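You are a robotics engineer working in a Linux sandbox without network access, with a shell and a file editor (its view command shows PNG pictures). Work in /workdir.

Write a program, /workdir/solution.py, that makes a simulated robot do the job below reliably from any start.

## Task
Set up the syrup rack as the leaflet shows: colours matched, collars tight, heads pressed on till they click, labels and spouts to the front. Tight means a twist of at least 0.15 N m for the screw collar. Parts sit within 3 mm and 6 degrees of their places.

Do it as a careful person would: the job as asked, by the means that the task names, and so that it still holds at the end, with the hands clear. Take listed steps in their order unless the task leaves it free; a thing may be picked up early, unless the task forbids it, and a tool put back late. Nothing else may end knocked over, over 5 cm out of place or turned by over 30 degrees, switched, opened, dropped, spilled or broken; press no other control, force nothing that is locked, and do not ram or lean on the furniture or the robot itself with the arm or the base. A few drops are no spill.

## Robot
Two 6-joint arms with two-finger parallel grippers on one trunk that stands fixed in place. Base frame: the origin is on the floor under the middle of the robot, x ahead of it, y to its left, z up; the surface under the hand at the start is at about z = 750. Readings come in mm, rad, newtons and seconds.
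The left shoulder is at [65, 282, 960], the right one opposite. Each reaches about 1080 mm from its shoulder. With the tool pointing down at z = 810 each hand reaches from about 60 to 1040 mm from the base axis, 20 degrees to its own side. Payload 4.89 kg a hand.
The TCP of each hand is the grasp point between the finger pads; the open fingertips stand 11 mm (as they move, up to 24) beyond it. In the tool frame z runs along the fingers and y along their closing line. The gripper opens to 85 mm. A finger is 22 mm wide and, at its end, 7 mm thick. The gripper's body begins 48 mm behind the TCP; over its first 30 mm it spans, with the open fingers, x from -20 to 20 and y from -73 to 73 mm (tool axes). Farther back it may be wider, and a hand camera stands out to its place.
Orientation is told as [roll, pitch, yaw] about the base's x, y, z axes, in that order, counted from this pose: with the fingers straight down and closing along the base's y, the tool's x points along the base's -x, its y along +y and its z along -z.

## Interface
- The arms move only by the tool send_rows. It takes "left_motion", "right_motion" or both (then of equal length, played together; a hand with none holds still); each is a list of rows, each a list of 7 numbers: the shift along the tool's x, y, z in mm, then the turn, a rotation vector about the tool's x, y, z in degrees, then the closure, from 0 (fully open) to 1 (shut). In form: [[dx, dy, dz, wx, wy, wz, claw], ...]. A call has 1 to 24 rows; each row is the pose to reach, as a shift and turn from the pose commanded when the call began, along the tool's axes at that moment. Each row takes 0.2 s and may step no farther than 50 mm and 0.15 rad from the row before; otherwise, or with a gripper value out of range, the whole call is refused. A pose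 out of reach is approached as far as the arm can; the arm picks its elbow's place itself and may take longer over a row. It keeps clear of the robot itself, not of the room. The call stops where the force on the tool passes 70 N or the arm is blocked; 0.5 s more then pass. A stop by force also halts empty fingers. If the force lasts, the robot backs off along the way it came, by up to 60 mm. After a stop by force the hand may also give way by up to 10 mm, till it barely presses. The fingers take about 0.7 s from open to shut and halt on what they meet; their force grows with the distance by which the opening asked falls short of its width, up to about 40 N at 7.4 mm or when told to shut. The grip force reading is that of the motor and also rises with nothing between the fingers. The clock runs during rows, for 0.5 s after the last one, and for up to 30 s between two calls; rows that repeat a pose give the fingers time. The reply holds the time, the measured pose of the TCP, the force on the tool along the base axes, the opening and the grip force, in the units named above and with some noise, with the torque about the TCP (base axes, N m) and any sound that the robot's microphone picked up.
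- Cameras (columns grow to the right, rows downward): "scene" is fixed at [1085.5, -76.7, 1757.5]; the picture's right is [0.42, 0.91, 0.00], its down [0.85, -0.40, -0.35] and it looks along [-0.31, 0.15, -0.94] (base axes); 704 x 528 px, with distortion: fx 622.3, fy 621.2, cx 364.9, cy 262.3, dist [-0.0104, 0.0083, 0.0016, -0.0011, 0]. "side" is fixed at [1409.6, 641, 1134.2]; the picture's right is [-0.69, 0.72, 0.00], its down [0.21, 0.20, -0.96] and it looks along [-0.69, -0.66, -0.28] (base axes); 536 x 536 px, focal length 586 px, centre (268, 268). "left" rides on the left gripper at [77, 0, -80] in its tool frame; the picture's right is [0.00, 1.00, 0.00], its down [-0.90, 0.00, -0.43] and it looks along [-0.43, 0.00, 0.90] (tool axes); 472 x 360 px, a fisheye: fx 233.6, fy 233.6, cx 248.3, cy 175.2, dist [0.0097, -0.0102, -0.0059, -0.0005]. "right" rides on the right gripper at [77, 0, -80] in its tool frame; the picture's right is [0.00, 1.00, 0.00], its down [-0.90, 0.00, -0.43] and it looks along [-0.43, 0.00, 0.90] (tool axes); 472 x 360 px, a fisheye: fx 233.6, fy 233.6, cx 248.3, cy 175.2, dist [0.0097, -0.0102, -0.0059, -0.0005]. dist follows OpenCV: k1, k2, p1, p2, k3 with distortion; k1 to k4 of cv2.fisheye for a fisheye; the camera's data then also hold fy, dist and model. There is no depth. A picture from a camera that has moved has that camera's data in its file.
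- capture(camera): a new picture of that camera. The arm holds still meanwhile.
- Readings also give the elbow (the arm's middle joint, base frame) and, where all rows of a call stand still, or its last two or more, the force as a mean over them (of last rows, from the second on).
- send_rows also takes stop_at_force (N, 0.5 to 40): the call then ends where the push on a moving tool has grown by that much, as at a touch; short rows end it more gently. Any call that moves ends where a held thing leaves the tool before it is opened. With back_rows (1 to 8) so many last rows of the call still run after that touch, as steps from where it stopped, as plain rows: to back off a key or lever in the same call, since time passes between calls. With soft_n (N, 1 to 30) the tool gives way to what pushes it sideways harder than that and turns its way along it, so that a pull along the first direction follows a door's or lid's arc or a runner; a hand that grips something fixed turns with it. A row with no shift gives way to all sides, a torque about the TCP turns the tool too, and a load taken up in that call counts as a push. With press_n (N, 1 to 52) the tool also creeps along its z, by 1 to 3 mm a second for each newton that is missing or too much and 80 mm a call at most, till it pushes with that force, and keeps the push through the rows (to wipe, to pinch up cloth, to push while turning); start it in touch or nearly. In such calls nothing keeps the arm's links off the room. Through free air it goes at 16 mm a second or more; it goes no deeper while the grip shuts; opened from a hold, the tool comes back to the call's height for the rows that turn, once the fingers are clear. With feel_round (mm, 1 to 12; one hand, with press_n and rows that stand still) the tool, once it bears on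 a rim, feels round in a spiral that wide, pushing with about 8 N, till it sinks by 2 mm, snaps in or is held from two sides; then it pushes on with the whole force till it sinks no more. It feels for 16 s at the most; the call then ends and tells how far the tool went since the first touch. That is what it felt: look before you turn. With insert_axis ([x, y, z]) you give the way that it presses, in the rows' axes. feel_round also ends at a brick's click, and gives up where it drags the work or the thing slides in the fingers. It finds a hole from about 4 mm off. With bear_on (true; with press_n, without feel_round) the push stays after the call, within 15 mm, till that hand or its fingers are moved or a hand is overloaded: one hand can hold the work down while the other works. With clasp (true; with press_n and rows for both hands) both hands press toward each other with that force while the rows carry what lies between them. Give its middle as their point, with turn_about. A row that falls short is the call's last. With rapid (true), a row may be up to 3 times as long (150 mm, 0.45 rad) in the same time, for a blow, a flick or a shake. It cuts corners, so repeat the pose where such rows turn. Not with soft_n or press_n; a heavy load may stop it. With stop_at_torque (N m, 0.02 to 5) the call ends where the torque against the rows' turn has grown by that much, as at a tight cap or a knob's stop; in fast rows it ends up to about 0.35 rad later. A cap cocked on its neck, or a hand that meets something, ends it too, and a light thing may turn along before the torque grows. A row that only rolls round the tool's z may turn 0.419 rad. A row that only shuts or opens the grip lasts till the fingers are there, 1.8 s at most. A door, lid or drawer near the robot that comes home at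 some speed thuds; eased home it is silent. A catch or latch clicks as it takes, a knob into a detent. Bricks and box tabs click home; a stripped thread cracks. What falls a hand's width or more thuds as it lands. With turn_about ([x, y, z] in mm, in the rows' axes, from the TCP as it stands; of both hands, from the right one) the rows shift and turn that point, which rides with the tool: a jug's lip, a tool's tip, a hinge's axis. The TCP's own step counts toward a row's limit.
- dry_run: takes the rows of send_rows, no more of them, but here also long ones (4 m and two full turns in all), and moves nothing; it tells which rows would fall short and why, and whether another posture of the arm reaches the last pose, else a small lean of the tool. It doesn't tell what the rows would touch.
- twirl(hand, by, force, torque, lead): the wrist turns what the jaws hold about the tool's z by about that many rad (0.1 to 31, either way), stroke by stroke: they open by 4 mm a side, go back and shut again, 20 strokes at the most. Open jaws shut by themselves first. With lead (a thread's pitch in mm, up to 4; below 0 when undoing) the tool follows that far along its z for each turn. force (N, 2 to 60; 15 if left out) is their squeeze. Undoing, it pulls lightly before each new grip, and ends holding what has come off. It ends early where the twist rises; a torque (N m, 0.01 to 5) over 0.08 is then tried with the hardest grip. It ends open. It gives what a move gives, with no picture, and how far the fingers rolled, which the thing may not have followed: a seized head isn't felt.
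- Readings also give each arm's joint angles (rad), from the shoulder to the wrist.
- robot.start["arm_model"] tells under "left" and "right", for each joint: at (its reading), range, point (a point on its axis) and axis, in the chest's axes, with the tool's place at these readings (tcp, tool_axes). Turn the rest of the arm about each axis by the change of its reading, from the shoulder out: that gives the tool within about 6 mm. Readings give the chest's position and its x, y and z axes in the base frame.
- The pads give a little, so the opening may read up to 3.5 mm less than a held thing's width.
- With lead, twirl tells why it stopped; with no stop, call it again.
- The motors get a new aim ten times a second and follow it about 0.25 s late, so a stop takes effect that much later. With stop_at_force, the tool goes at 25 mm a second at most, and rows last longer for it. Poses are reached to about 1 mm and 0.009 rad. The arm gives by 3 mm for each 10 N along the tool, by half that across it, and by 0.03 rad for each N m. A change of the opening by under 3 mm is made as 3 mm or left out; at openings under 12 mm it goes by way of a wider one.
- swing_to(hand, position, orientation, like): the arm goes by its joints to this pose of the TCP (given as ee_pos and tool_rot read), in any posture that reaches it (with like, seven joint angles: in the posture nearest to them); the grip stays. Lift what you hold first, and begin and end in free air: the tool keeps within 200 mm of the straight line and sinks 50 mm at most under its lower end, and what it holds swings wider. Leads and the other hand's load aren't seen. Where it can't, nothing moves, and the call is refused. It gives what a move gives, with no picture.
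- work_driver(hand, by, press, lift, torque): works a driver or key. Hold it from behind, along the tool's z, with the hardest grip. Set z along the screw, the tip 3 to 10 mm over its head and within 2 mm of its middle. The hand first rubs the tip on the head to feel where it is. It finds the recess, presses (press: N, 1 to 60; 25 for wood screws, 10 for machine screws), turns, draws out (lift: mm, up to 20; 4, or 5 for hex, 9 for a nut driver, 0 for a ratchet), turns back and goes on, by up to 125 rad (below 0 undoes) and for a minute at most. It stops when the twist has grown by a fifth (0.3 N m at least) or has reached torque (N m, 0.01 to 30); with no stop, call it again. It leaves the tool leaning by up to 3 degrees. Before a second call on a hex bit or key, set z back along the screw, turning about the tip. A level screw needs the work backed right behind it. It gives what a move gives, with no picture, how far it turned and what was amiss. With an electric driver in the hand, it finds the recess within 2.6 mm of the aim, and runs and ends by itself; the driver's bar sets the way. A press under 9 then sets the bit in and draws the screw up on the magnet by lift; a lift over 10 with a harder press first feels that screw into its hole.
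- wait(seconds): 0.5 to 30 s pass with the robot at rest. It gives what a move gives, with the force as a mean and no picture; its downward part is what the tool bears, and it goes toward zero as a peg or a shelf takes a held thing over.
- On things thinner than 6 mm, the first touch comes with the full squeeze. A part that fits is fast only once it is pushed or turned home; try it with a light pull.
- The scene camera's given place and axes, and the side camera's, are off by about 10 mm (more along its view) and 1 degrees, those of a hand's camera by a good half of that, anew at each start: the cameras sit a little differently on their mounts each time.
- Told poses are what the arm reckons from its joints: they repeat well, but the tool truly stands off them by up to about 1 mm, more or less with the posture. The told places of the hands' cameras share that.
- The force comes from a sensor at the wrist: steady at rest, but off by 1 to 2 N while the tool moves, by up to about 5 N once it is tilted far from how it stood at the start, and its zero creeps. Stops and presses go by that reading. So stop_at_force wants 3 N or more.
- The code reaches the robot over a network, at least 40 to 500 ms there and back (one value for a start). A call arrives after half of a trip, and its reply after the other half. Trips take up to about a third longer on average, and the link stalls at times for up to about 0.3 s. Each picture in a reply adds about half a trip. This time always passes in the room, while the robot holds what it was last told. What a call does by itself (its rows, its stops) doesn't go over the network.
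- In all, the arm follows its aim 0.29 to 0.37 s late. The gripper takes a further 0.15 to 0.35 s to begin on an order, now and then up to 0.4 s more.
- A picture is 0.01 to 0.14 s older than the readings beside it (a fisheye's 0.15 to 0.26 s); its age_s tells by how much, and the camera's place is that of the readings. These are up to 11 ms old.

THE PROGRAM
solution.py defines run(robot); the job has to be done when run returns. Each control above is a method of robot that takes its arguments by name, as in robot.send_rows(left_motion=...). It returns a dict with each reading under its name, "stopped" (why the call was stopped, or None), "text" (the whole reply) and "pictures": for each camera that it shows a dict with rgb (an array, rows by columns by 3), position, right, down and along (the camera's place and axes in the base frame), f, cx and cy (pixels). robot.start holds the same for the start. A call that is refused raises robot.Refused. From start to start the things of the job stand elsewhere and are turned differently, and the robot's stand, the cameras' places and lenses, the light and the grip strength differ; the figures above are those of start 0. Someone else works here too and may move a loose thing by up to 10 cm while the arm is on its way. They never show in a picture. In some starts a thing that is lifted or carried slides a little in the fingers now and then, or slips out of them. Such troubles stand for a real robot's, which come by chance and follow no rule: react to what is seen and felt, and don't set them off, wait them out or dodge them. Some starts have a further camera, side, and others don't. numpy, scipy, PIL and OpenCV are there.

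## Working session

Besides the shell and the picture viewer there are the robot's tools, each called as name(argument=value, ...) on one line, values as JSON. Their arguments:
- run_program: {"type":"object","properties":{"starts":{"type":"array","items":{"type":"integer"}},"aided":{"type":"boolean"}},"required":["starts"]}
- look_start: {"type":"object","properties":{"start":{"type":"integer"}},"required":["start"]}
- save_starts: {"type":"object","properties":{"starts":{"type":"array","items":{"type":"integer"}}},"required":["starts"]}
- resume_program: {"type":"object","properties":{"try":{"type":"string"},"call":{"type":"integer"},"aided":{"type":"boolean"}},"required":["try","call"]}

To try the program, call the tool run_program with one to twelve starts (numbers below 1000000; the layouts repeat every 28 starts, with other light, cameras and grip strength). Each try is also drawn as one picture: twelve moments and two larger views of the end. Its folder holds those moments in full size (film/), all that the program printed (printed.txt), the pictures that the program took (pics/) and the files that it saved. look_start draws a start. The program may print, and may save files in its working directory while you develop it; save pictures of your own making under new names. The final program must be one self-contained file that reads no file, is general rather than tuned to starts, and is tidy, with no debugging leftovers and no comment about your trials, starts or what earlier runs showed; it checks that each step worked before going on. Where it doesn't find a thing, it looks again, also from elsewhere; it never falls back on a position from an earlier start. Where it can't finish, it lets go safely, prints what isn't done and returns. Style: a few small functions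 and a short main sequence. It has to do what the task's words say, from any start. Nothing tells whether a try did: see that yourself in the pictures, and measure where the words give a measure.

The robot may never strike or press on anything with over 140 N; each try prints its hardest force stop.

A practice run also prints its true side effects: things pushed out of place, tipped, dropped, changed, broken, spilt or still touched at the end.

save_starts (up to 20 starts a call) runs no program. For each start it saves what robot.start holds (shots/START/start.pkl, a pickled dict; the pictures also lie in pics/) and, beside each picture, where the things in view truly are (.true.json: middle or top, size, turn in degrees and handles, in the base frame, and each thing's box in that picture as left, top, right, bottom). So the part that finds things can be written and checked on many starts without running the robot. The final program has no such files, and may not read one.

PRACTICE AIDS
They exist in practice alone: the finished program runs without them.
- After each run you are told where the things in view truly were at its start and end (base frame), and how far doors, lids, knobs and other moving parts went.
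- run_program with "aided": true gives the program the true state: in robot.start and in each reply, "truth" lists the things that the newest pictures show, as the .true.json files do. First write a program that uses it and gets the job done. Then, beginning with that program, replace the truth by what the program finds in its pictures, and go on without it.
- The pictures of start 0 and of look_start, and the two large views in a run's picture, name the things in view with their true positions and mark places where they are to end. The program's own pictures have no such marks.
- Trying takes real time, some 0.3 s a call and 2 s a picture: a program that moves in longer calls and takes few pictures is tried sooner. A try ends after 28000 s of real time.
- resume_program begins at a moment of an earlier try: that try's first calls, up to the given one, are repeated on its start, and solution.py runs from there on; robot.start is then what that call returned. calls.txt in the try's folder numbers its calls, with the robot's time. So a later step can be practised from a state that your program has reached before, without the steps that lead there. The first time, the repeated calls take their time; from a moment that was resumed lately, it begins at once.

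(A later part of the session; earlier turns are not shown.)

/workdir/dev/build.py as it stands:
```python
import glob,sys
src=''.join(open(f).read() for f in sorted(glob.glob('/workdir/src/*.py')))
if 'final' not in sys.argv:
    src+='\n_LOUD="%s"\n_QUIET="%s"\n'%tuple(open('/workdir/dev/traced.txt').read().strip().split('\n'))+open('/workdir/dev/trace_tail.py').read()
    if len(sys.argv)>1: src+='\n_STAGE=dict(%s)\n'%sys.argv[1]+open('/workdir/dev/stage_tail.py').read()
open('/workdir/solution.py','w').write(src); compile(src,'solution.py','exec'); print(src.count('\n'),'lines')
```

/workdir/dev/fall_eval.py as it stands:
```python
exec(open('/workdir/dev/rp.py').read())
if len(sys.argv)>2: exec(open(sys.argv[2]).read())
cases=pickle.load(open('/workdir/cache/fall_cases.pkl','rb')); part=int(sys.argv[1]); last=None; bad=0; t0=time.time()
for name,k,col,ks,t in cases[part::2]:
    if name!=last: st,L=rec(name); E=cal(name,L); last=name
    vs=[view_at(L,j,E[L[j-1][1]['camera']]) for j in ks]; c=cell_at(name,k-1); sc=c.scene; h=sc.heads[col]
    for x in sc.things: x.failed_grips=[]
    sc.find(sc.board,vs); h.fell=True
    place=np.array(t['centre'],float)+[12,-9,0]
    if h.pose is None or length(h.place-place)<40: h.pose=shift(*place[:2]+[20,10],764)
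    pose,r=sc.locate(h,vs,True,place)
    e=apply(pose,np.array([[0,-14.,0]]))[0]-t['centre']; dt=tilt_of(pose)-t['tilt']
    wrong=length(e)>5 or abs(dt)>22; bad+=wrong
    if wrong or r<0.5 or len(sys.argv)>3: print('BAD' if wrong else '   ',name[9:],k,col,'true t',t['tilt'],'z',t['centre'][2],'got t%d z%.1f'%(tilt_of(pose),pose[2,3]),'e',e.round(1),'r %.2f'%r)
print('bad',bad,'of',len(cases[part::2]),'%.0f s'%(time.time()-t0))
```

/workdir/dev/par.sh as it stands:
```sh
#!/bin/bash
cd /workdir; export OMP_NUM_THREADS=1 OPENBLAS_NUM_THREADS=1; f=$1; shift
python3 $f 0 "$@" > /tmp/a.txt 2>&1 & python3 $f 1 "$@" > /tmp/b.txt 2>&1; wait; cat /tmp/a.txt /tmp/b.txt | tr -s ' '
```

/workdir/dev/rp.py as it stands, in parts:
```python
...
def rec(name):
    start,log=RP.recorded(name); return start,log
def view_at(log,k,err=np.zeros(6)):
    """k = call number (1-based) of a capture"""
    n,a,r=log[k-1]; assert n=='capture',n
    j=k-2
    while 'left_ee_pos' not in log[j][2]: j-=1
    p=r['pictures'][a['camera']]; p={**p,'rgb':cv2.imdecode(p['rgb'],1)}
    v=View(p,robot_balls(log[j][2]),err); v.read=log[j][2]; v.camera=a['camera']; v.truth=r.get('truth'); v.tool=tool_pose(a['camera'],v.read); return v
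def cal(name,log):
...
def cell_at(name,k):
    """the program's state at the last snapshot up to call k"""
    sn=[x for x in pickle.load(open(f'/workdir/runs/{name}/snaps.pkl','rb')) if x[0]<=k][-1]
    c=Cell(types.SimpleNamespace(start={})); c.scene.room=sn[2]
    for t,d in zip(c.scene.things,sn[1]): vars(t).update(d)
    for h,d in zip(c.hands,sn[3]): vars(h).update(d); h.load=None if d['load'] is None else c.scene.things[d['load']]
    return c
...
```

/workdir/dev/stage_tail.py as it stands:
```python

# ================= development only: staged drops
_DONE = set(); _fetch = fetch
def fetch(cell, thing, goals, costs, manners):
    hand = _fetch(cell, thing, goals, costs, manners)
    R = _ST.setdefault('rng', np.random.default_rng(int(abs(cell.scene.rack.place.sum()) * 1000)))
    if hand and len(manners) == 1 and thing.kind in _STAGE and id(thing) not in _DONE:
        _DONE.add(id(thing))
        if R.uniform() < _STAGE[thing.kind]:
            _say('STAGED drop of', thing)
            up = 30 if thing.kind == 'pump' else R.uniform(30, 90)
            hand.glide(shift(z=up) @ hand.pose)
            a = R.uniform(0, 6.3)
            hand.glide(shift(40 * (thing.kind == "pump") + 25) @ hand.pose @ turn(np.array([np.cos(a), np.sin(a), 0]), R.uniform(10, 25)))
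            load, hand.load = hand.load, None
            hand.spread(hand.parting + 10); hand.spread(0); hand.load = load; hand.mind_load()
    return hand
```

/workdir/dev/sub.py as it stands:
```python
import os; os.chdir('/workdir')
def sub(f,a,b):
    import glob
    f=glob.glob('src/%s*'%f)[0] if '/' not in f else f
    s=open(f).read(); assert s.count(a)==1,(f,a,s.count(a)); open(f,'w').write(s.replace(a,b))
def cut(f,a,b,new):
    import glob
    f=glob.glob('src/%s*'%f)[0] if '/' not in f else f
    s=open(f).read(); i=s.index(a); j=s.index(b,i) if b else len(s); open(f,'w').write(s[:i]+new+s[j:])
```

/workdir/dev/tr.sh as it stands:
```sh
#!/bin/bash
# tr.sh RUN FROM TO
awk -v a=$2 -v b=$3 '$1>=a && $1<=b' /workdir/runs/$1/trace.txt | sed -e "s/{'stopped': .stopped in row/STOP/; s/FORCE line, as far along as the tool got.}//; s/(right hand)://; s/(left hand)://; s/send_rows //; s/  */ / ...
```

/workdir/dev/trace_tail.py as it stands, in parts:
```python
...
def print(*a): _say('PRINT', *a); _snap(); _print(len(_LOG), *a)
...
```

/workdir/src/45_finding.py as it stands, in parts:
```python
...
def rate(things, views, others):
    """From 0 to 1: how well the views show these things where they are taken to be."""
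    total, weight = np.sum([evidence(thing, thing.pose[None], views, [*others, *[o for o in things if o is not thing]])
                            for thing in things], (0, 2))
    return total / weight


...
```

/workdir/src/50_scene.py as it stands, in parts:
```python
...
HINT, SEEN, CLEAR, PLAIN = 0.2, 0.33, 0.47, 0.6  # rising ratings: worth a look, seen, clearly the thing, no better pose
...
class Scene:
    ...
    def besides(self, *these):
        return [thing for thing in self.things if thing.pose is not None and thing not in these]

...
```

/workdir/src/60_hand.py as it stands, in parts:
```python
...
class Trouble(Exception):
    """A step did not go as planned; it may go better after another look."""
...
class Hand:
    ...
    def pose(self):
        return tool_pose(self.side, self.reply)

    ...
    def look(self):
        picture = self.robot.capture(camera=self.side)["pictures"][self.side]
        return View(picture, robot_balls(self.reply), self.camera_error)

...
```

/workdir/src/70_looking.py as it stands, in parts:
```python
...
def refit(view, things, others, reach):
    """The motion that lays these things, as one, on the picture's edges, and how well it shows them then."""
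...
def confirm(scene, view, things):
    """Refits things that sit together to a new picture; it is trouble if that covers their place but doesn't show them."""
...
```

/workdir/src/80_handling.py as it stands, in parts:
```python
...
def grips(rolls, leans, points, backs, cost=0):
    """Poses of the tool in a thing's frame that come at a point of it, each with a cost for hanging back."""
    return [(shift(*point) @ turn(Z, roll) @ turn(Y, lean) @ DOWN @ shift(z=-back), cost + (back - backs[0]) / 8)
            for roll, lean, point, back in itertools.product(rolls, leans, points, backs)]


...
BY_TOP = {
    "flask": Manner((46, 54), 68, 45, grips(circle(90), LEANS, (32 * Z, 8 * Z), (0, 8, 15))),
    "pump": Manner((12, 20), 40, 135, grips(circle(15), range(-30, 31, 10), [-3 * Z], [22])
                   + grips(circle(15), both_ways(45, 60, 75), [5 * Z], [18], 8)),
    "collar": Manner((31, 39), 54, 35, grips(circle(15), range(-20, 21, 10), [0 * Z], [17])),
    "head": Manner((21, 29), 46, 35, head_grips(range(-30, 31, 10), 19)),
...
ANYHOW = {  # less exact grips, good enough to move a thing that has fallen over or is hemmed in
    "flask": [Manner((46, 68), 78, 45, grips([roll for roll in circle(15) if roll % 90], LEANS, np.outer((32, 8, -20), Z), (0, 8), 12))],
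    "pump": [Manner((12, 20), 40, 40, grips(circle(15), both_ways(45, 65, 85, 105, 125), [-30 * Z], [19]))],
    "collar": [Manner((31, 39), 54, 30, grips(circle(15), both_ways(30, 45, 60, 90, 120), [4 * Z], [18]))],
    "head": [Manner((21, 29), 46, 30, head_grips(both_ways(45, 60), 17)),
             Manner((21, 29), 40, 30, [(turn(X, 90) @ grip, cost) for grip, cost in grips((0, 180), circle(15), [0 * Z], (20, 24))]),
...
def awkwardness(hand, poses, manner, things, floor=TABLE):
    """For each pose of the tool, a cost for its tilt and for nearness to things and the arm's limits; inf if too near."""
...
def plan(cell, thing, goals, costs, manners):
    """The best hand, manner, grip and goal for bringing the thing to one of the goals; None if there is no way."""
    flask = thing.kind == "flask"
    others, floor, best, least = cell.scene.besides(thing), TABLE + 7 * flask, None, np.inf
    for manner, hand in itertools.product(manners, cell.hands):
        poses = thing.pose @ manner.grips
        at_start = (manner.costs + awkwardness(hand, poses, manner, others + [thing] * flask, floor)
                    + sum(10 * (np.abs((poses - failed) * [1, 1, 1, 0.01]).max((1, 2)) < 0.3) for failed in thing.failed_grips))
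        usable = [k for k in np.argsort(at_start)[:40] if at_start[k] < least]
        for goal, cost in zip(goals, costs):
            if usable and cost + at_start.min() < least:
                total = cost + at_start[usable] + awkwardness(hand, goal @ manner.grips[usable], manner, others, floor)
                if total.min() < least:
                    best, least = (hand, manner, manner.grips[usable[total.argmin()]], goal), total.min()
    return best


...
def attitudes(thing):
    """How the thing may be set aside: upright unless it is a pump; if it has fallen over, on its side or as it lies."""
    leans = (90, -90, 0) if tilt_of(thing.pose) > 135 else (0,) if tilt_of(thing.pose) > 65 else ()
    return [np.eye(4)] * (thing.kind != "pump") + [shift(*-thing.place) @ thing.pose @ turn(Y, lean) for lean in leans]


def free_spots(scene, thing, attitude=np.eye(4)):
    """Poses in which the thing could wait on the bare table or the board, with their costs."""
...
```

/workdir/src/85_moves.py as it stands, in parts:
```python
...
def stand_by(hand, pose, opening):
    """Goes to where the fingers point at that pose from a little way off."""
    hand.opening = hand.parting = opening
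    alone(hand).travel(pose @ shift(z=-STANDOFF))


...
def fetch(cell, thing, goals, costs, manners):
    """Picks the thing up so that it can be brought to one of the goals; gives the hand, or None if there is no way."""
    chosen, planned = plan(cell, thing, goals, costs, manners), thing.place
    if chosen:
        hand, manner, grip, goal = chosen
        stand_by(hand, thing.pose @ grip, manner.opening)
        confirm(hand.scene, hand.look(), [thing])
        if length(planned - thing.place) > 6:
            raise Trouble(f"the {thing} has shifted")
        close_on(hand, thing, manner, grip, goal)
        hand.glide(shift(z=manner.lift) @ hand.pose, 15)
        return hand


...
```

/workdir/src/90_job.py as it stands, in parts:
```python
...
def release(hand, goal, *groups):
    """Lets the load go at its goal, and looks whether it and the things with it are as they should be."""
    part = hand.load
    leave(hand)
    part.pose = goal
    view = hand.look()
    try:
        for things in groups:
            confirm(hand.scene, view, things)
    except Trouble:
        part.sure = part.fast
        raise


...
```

```bash
cd /workdir; cat > dev/t25.py <<'E'
exec(open('/workdir/dev/rp.py').read())
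import re
names=sorted(d.split('/')[-2] for d in glob.glob('/workdir/runs/01[67]_start*/snaps.pkl')+glob.glob('/workdir/runs/021_start*/snaps.pkl'))
for name in names[int(sys.argv[1])::2]:
    tr=open(f'runs/{name}/trace.txt').read().split('\n'); st,L=rec(name); E=cal(name,L); out=[]
    for a,b in zip(tr,tr[1:]):
        m=re.match(r'\s*(\d+)\s+confirm\s+\[(\w+) flask\+1\]',a)
        if not m or 'insert_pump' not in b: continue
        k=int(m[1]); col=m[2]; c=cell_at(name,k); sc=c.scene; v=view_at(L,k,E[L[k-1][1]['camera']]); p=sc.pumps[col]
        here=rate([p],[v],sc.besides(p)); re_=refit(v,[p],sc.besides(p),1.5)[1]
        # absent: the picture taken after the flask was let go
        ks=[int(re.match(r'\s*(\d+)',x)[1]) for x in tr if re.match(r'\s*\d+\s+confirm\s+\[%s flask\+0\]'%col,x)]
        k0=[j for j in ks if j<k][-2]; v0=view_at(L,k0,E[L[k0-1][1]['camera']]); oth=[sc.flasks[col],sc.rack]
        out.append('%s %02.0f/%02.0f|%02.0f'%(col[0],100*here,100*re_,100*refit(v0,[p],oth,1.5)[1]))
    print(name[9:],*out)
E
timeout 550 dev/par.sh dev/t25.py | paste - - 
```

```text
63 c 55/55|22 o 57/58|05 g 64/64|07	70 c 51/53|23 o 64/64|05 g 63/63|07
75 c 54/54|26 o 61/63|05 g 63/64|08	79 c 55/57|26 o 66/66|06 g 64/64|06
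82 c 57/57|25 o 61/61|04 g 63/63|07	86 c 55/55|22 o 58/59|05 g 64/64|07
88 c 60/60|23 o 61/61|04 g 65/64|06	90 c 51/53|23 o 59/59|07 g 65/64|10
92 c 51/59|20 o 64/64|05 g 67/67|07	94 c 50/48|24 o 60/60|24 g 56/57|27
96 c 59/63|24 o 65/65|05 g 67/67|11	98 c 55/55|24 o 60/61|04 g 66/66|08
114 c 53/54|21 o 61/63|05 g 63/62|11	129 c 39/39|21 o 57/58|06 g 61/61|13
142 c 20/25|36 o 62/62|04 g 67/66|06	145 c 54/59|25 o 64/65|05 g 66/66|07
150 o 57/59|22 g 55/55|04	155 c 63/63|24 o 66/67|05 g 65/65|10
66 c 54/55|28 o 60/61|04 g 65/64|07	71 c 55/54|21 o 65/66|04 g 68/68|08
78 c 56/56|52 o 61/60|05 g 63/64|05	81 c 52/52|21 o 63/64|04 g 62/62|08
83 c 55/54|27 o 62/64|05 g 55/55|08	87 c 49/50|28 o 67/67|08 g 62/63|07
89 c 53/52|18 o 62/63|11 g 64/63|07	91 c 56/55|22 o 60/60|04 g 64/64|14
93 c 53/55|25 o 62/63|05 g 61/62|07	95 c 56/57|23 o 60/61|12 g 54/55|11
97 c 60/61|22 o 67/67|06 g 64/64|08	99 c 62/61|24 o 66/66|05 g 66/66|09
128 o 63/65|05 g 60/61|06	140 c 42/42|25 o 61/63|04 g 65/66|08
143 c 61/61|27 o 65/65|05 g 52/53|09	147 o 57/58|06 g 62/62|10
151 c 54/56|18 o 61/62|05 g 62/62|09	159 c 58/58|26 o 65/65|04 g 65/66|07
```

```bash
cd /workdir; cat > /tmp/e.py <<'E'
exec(open('/workdir/dev/sub.py').read())
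sub('90','''            confirm(hand.scene, view, things)
    except Trouble:''','''            confirm(hand.scene, view, things)
        if rate([part], [view], hand.scene.besides(part)) < SEEN:
            raise Trouble(f"the {part} is not to be seen in its place")
    except Trouble:''')
E
python3 /tmp/e.py; grep -E 'STAGED|PRINT|plan |adopt|MOVED' runs/021_start129/trace.txt | awk '$1>250' | cut -c1-200 | head -60
```

```text
266   plan  collar    -> left  (-0.0 -0.0 17.0 h-90.0 t180.0) (802.1 5.8 891.5 h-165.9 t0.0) (874.9 136.3 766.0 h0.4 t0.0)   err[ 0.9  0.3 -0. ] true h127.0 t0
290   plan  collar    -> left  (-0.0 0.0 17.0 h165.0 t180.0) (731.6 -11.9 891.5 h-135.9 t0.0) (865.1 210.3 766.0 h1.3 t0.0)   err[ 1.1  0.3 -0. ] true h90.0 t0
313   plan  collar    -> left  (-0.0 0.0 17.0 h165.0 t180.0) (659.9 -30.2 891.5 h-135.9 t0.0) (865.2 282.5 766.0 h7.8 t0.0)   err[ 2.2  0.5 -0. ] true h90.0 t0
337   plan  cream head    -> left  (-0.0 -6.5 20.9 h90.0 t160.0) (800.9 6.8 938.5 h-165.9 t0.0) (780.2 283.1 768.5 h90.9 t0.0)   err[2.2 1.4 0.5] true h90.0 t0
346   STAGED drop of cream head
348 PRINT the left hand fell short of its aim
369   plan  orange head    -> left  (0.0 -0.0 22.0 h-62.0 t180.0) (731.4 -10.7 938.5 h-165.9 t0.0) (779.9 138.3 768.5 h88.9 t0.0)   err[0.9 0.1 0.5] true h90.0 t0
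379   STAGED drop of orange head
382   !! MOVED orange pump head [815. 145. 856.] -> [808. 149. 766.] yaw 89.0 167.0 tilt 18 94 in tool [10.2  6.3 22.8] [ -0.5  27.1 110.1]
383 PRINT the orange head slipped out of the fingers
392  adopt  board (778.5 210.8 756.0 h0.0 t0.0)  ->  (778.5 210.8 756.0 h0.0 t0.0)   
392  adopt  orange head (795.8 155.7 768.0 h162.2 t93.2)  ->  (795.8 155.7 768.0 h162.2 t93.2)   err[-0.9 -1.  -0.8] true h167.0 t94
392   plan  orange head    ->  (795.8 155.7 768.0 h162.2 t93.2)   err[-0.9 -1.  -0.8] true h167.0 t94
392    plan  orange head    ->  (795.8 155.7 768.0 h162.2 t93.2)   err[-0.9 -1.  -0.8] true h167.0 t94
392    plan  orange head    -> left  (-24.0 0.0 -0.0 h90.0 t90.0) (770.0 435.0 762.8 h162.2 t93.2) (795.8 155.7 768.0 h162.2 t93.2)   err[-0.9 -1.  -0.8] true h167.0 t94
408 PRINT the orange head has to be taken anew
420  adopt  board (778.7 210.5 756.0 h0.0 t0.0)  ->  (778.7 210.5 756.0 h0.0 t0.0)   
420  adopt  orange head (769.1 435.4 762.1 h-174.9 t98.9)  ->  (769.1 435.4 762.1 h-174.9 t98.9)   err[-0.9 -1.1 -0.3] true h163.0 t94
420   plan  orange head    ->  (769.1 435.4 762.1 h-174.9 t98.9)   err[-0.9 -1.1 -0.3] true h163.0 t94
420    plan  orange head    -> left  (-16.0 -10.3 13.5 h-13.0 t120.0) (770.0 435.0 762.5 h-90.0 t0.0) (769.1 435.4 762.1 h-174.9 t98.9)   err[-0.9 -1.1 -0.3] true h163.0 t94
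439 PRINT the orange head has to be taken anew
449  adopt  board (778.6 210.4 756.0 h0.1 t0.0)  ->  (778.6 210.4 756.0 h0.1 t0.0)   
449  adopt  orange head (770.4 435.4 762.5 h-90.9 t0.0)  ->  (770.4 435.4 762.5 h-90.9 t0.0)   err[-0.6  1.6  0.5] true h-89.0 t0
449   plan  orange head    -> left  (0.0 0.0 22.0 h62.0 t180.0) (731.4 -10.7 938.5 h-165.9 t0.0) (770.4 435.4 762.5 h-90.9 t0.0)   err[-0.6  1.6  0.5] true h-89.0 t0
480   plan  green head    -> left  (0.0 0.0 22.0 h75.0 t180.0) (661.7 -27.8 938.5 h-165.9 t0.0) (801.7 208.1 768.5 h-45.6 t0.0)   err[ 0.7 -0.7  0.5] true h-47.0 t0
490   STAGED drop of green head
493   !! MOVED green pump head [809. 194. 865.] -> [871. 248. 768.] yaw -47.0 -55.0 tilt 23 180 in tool [-15.2   3.6  23. ] [ 96.3 -20.4  79.2]
494 PRINT the green head slipped out of the fingers
503  adopt  board (778.9 210.9 755.9 h0.0 t0.0)  ->  (778.9 210.9 755.9 h0.0 t0.0)   
503  adopt  green head (859.7 239.9 766.6 h-54.8 t173.6)  ->  (859.7 239.9 766.6 h-54.8 t173.6)   err[ 0.1 -0.1  0.2] true h-55.0 t180
503   plan  green head    ->  (859.7 239.9 766.6 h-54.8 t173.6)   err[ 0.1 -0.1  0.2] true h-55.0 t180
503    plan  green head    ->  (859.7 239.9 766.6 h-54.8 t173.6)   err[ 0.1 -0.1  0.2] true h-55.0 t180
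503    plan  green head    ->  (859.7 239.9 766.6 h-54.8 t173.6)   err[ 0.1 -0.1  0.2] true h-55.0 t180
503    plan  green head    ->  (859.7 239.9 766.6 h-54.8 t173.6)   err[ 0.1 -0.1  0.2] true h-55.0 t180
503    plan  green head    -> left  (-0.0 -5.4 -28.3 h90.0 t15.0) (770.0 435.0 763.3 h-54.8 t173.6) (859.7 239.9 766.6 h-54.8 t173.6)   err[ 0.1 -0.1  0.2] true h-55.0 t180
517 PRINT the green head has to be taken anew
529  adopt  board (778.7 210.9 755.9 h-0.0 t0.0)  ->  (778.7 210.9 755.9 h-0.0 t0.0)   
529  adopt  green head (769.9 435.6 762.8 h-54.1 t176.9)  ->  (769.9 435.6 762.8 h-54.1 t176.9)   err[0.2 0.8 1.5] true h-54.0 t180
529   plan  green head    ->  (769.9 435.6 762.8 h-54.1 t176.9)   err[0.2 0.8 1.5] true h-54.0 t180
529    plan  green head    ->  (769.9 435.6 762.8 h-54.1 t176.9)   err[0.2 0.8 1.5] true h-54.0 t180
529    plan  green head    ->  (769.9 435.6 762.8 h-54.1 t176.9)   err[0.2 0.8 1.5] true h-54.0 t180
529    plan  green head    ->  (769.9 435.6 762.8 h-54.1 t176.9)   err[0.2 0.8 1.5] true h-54.0 t180
529    plan  green head    -> left  (-0.0 -5.4 -28.3 h90.0 t15.0) (770.0 435.0 762.6 h-54.1 t176.9) (769.9 435.6 762.8 h-54.1 t176.9)   err[0.2 0.8 1.5] true h-54.0 t180
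543 PRINT the green head has to be taken anew
555  adopt  board (778.8 210.7 755.9 h-0.0 t0.0)  ->  (778.8 210.7 755.9 h-0.0 t0.0)   
555  adopt  green head (769.7 435.3 762.5 h-55.9 t176.8)  ->  (769.7 435.3 762.5 h-55.9 t176.8)   err[0.2 1.1 1.2] true h-56.0 t180
555   plan  green head    ->  (769.7 435.3 762.5 h-55.9 t176.8)   err[0.2 1.1 1.2] true h-56.0 t180
555    plan  green head    ->  (769.7 435.3 762.5 h-55.9 t176.8)   err[0.2 1.1 1.2] true h-56.0 t180
555    plan  green head    ->  (769.7 435.3 762.5 h-55.9 t176.8)   err[0.2 1.1 1.2] true h-56.0 t180
555    plan  green head    ->  (769.7 435.3 762.5 h-55.9 t176.8)   err[0.2 1.1 1.2] true h-56.0 t180
555    plan  green head    -> left  (1.4 -5.3 -28.3 h105.0 t15.0) (770.0 435.0 762.7 h-55.9 t176.8) (769.7 435.3 762.5 h-55.9 t176.8)   err[0.2 1.1 1.2] true h-56.0 t180
569 PRINT the green head has to be taken anew
581  adopt  board (778.5 210.8 755.9 h-0.0 t0.0)  ->  (778.5 210.8 755.9 h-0.0 t0.0)   
581  adopt  green head (770.4 435.8 762.5 h-55.8 t177.1)  ->  (770.4 435.8 762.5 h-55.8 t177.1)   err[0.  0.7 1.1] true h-56.0 t180
581   plan  green head    ->  (770.4 435.8 762.5 h-55.8 t177.1)   err[0.  0.7 1.1] true h-56.0 t180
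581    plan  green head    ->  (770.4 435.8 762.5 h-55.8 t177.1)   err[0.  0.7 1.1] true h-56.0 t180
581    plan  green head    ->  (770.4 435.8 762.5 h-55.8 t177.1)   err[0.  0.7 1.1] true h-56.0 t180
581    plan  green head    ->  (770.4 435.8 762.5 h-55.8 t177.1)   err[0.  0.7 1.1] true h-56.0 t180
581    plan  green head    -> left  (2.7 -4.7 -28.3 h120.0 t15.0) (770.0 435.0 762.6 h-55.8 t177.1) (770.4 435.8 762.5 h-55.8 t177.1)   err[0.  0.7 1.1] true h-56.0 t180
586    !! MOVED green pump head [782. 443. 762.] -> [841. 441. 762.] yaw -56.0 -52.0 tilt 180 180 in tool [-13.6   6.9  86.7] [-71.7   0.4  14.9]
```

```bash
cd /workdir; cat > dev/t26.py <<'E'
exec(open('/workdir/dev/rp.py').read())
c=cell_at('021_start129',530); sc=c.scene; h=sc.heads['green']; oth=sc.besides(h)
for t in sc.things: t.failed_grips=[]
for ai,att in enumerate(attitudes(h)):
    G,C=free_spots(sc,h,att); G=np.array(G)
    for mi,m in enumerate([BY_TOP['head'],*ANYHOW['head']]):
        hand=c.hands[1]
        a=m.costs+awkwardness(hand,h.pose@m.grips,m,oth); ok=np.flatnonzero(np.isfinite(a))
        b=np.array([awkwardness(hand,G@m.grips[k],m,oth).min() for k in ok])
        print(ai,mi,len(m.grips),'start ok',len(ok),'both',np.isfinite(b).sum(), 'rank',[int((a<a[k]).sum()) for k in ok[np.isfinite(b)]][:6])
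E
python3 dev/t26.py
```

```text
0 0 70 start ok 0 both 0 rank []
0 1 40 start ok 0 both 0 rank []
0 2 96 start ok 0 both 0 rank []
0 3 68 start ok 0 both 0 rank []
0 4 240 start ok 115 both 0 rank []
1 0 70 start ok 0 both 0 rank []
1 1 40 start ok 0 both 0 rank []
1 2 96 start ok 0 both 0 rank []
1 3 68 start ok 0 both 0 rank []
1 4 240 start ok 115 both 3 rank [85, 56, 84]
2 0 70 start ok 0 both 0 rank []
2 1 40 start ok 0 both 0 rank []
2 2 96 start ok 0 both 0 rank []
2 3 68 start ok 0 both 0 rank []
2 4 240 start ok 115 both 5 rank [114, 86, 112, 87, 58]
3 0 70 start ok 0 both 0 rank []
3 1 40 start ok 0 both 0 rank []
3 2 96 start ok 0 both 0 rank []
3 3 68 start ok 0 both 0 rank []
3 4 240 start ok 115 both 115 rank [114, 85, 86, 56, 57, 18]
```

```bash
cd /workdir; sed -i 's/np.argsort(at_start)\[:40\]/np.argsort(at_start)[:120]/' src/80_handling.py; dev/tr.sh 021_start150 570 584 170 | head -30; grep -E 'STAGED|PRINT|MOVED' runs/021_start140/trace.txt | cut -c1-150 | uniq -f1 -c | head -40
```

```text
573 locate cream flask True -> (552.9 244.7 842.3 h-11.2 t21.6) 0.55 (624.4 243.1 788.6 h-5.4 t84.6) UNSURE FACES? err[-298.6 320.1 -34.4] h141.0 t10
573 adopt cream flask (552.9 244.7 842.3 h-11.2 t21.6) -> (552.9 244.7 842.3 h-11.2 t21.6) FACES? err[-370.1 321.7 19.3] h141.0 t10
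573 find_front cream flask -> (552.9 244.7 842.3 h-11.2 t21.6) FACES? err[-370.1 321.7 19.3] h141.0 t10
573 stand_aside cream flask
573 plan cream flask -> right (-15.0 0.0 8.0 h-0.0 t90.0) (695.0 -440.0 818.7 h90.0 t0.0) (552.9 244.7 842.3 h-11.2 t21.6) FACES? err[-370.1 321.7 19.3] h141.0 t10
577 * {} [566.4, 173.6, 1091.1] F [-1.1, -0.5, 2.1] T [0.09, 0.22, 0.04] w 68.4 {'right hand out of reach, approached as far as the arm can': "row 12 (row 12: the arm wou
577 fetch cream flask -> (552.9 244.7 842.3 h-11.2 t21.6) FACES? err[-370.1 321.7 19.3] h141.0 t10
577 PRINT the right hand fell short of its aim
577 seat_flask cream
577 stand_aside cream flask
577 plan cream flask -> right (-15.0 0.0 8.0 h-0.0 t90.0) (695.0 -440.0 818.7 h90.0 t0.0) (552.9 244.7 842.3 h-11.2 t21.6) FACES? err[-370.1 321.7 19.3] h141.0 t10
578 * {} [566.4, 172.5, 1161.0] F [-0.2, -0.7, 1.9] T [0.1, 0.25, 0.03] w 68.4 {'right hand out of reach, approached as far as the arm can': "row 4 (row 4: the arm would 
578 fetch cream flask -> (552.9 244.7 842.3 h-11.2 t21.6) FACES? err[-370.1 321.7 19.3] h141.0 t10
578 PRINT the right hand fell short of its aim
578 seat_flask cream
578 stand_aside cream flask
578 plan cream flask -> right (-15.0 0.0 8.0 h-0.0 t90.0) (695.0 -440.0 818.7 h90.0 t0.0) (552.9 244.7 842.3 h-11.2 t21.6) FACES? err[-370.1 321.7 19.3] h141.0 t10
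579 * {} [564.7, 176.7, 1236.6] F [-0.7, -1.2, 1.9] T [0.12, 0.22, 0.11] w 68.4 {'right hand out of reach, approached as far as the arm can': "row 4 (row 4: the arm would
579 fetch cream flask -> (552.9 244.7 842.3 h-11.2 t21.6) FACES? err[-370.1 321.7 19.3] h141.0 t10
579 PRINT the right hand fell short of its aim
579 seat_flask cream
579 stand_aside cream flask
579 plan cream flask -> right (-15.0 0.0 8.0 h-0.0 t90.0) (695.0 -440.0 818.7 h90.0 t0.0) (552.9 244.7 842.3 h-11.2 t21.6) FACES? err[-370.1 321.7 19.3] h141.0 t10
580 * {} [561.6, 188.6, 1307.1] F [-0.7, -1.6, 2.1] T [0.16, 0.24, 0.16] w 67.9 {'right hand out of reach, approached as far as the arm can': "row 5 (row 5: the arm would
580 fetch cream flask -> (552.9 244.7 842.3 h-11.2 t21.6) FACES? err[-370.1 321.7 19.3] h141.0 t10
580 PRINT the right hand fell short of its aim
580 seat_flask cream
580 stand_aside cream flask
580 plan cream flask -> right (-15.0 0.0 8.0 h-0.0 t90.0) (695.0 -440.0 818.7 h90.0 t0.0) (552.9 244.7 842.3 h-11.2 t21.6) FACES? err[-370.1 321.7 19.3] h141.0 t10
581 * {} [560.3, 188.2, 1312.7] F [-0.2, -1.5, 1.4] T [0.12, 0.18, 0.12] w 68.4 {'right hand out of reach, approached as far as the arm can': "row 1 (row 1: the arm would
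      1  96  !! MOVED vanilla flask [ 894. -273.  870.] -> [ 793.  -32. 1004.] yaw 0.0 -99.0 tilt 0 0 in tool [ 1.1 -0.3 31.7] [ 0.  -0.6 38. ]
      1 162  STAGED drop of cream pump
      1 165  !! MOVED cream pump [ 820.  249. 1006.] -> [807. 308. 766.] yaw 88.0 173.0 tilt 12 85 in tool [ 8.4  0.1 65.6] [-45.7  51.8 301.5]
      1 166 PRINT the cream pump slipped out of the fingers
      1 233 PRINT the cream pump has to be taken anew
      1 240 PRINT the fingers did not get the cream head
      1 257 PRINT the cream pump has to be taken anew
      1 257 PRINT no hand has a free grip on the cream pump
      1 323  !! MOVED vanilla flask [811.  27. 827.] -> [811.  24. 828.] yaw -127.0 -127.0 tilt 0 2
      1 373  !! MOVED vanilla flask [811.  25. 827.] -> [808.  20. 829.] yaw -127.0 -127.0 tilt 0 7
      1 374  !! MOVED vanilla flask [808.  20. 829.] -> [812.  26. 827.] yaw -127.0 -127.0 tilt 7 0
      1 374  !! MOVED cream pump [813.  43. 882.] -> [782. 128. 760.] yaw 53.0 98.0 tilt 15 85 in tool [-44.9   0.4  45.5] [-193.9   19.2   69.1]
      1 378 PRINT the orange pump is not where it was
      1 415  !! MOVED green pump [747. 187. 975.] -> [ 724.  -60. 1022.] yaw 89.0 -19.0 tilt 0 0 in tool [ 1.3  0.1 66.6] [ 1.1 -0.5 69.8]
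      2 560 PRINT there is nothing under the cream head
      1 582  !! MOVED cream pump head [804.  38. 966.] -> [ 473.  515. 1127.] yaw -127.0 -118.0 tilt 3 2 in tool [10.8  6.2 20.6] [14.5  6.4 23.6]
      1 602 PRINT there is nothing under the cream head
      1 617   !! MOVED cream pump head [ 407.  527. 1107.] -> [ 800.  100. 1028.] yaw -118.0 -125.0 tilt 3 3 in tool [14.5  6.4 23.1] [17.5  5.7 23. ]
      9 622 PRINT there is nothing under the cream head
      1 795    !! MOVED cream pump head [625. 288. 774.] -> [623. 288. 762.] yaw 1.0 1.0 tilt 2 0 in tool [21.8  5.7 23.7] [20.9  7.8 36.8]
      1 795    !! MOVED coffee cup [520. 289. 784.] -> [516. 288. 784.] yaw 178.0 177.0 tilt 0 0 in tool [-28.7  97.8  14.5] [-29.8 102.3  15.9]
      1 827   !! MOVED orange pump head [795. 523. 762.] -> [719. 458. 762.] yaw 0.0 -7.0 tilt 0 0 in tool [-12.5   5.8  82.2] [-106.1  -30.9   22.2]
      1 832 PRINT the fingers did not get the orange head
      1 866   STAGED drop of orange head
      1 869   !! MOVED orange pump head [749. 464. 862.] -> [691. 481. 762.] yaw -9.0 141.0 tilt 20 180 in tool [-13.9   6.2  22.6] [-65.1 -51.5 110.4]
      1 870 PRINT the orange head slipped out of the fingers
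      1 896     !! MOVED orange pump head [808. 508. 764.] -> [811. 508. 760.] yaw 153.0 -28.0 tilt 89 94 in tool [  4.9 -13.4  27.1] [  0.9 -16.1  28.8]
      2 897 PRINT the orange head has to be taken anew
      1 948 PRINT the fingers did not get the orange head
      3 976 PRINT the orange head has to be taken anew
      1 1050     !! MOVED orange pump head [790. 522. 790.] -> [712. 564. 760.] yaw 100.0 21.0 tilt 94 92 in tool [13.4  0.3 23.5] [ 85.8  51.  220.3]
      1 1050     !! MOVED green pump head [670. 523. 762.] -> [639. 533. 762.] yaw 0.0 118.0 tilt 0 0
      1 1050 PRINT the orange head slipped out of the fingers
      1 1090 PRINT the orange head has to be taken anew
      1 1110 PRINT the fingers did not get the orange head
      1 1137 PRINT the orange head has to be taken anew
      1 1154   !! MOVED saucer [564. 453. 761.] -> [566. 455. 768.] yaw -79.0 -79.0 tilt 0 11
      1 1157   !! MOVED saucer [566. 456. 769.] -> [570. 455. 770.] yaw -78.0 -72.0 tilt 13 16 in tool [ 61.1 -71.7  15.6] [ 57.7 -72.6  13.9]
      1 1158   !! MOVED saucer [570. 455. 770.] -> [567. 452. 761.] yaw -72.0 -73.0 tilt 16 0 in tool [ 57.7 -72.6  13.9] [ 60.4 -75.8  57. ]
      1 1178 PRINT Not done: the orange set, from its head on.
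```

```bash
cd /workdir; cat > /tmp/e.py <<'E'
exec(open('/workdir/dev/sub.py').read())
sub('85','''        stand_by(hand, thing.pose @ grip, manner.opening)
        confirm(hand.scene, hand.look(), [thing])''','''        try:
            stand_by(hand, thing.pose @ grip, manner.opening)
        except Trouble:
            thing.failed_grips.append(thing.pose @ grip)
            raise
        confirm(hand.scene, hand.look(), [thing])''')
E
python3 /tmp/e.py; python3 dev/build.py; rm -rf backups/src_v6; cp -r src backups/src_v6; export OMP_NUM_THREADS=1 OPENBLAS_NUM_THREADS=1; (nohup python3 dev/fall_eval.py 0 > cache/fall0.txt 2>&1; nohup python3 dev/fall_eval.py 1 > cache/fall1.txt 2>&1) > /dev/null 2>&1 &
```

```text
1754 lines
```

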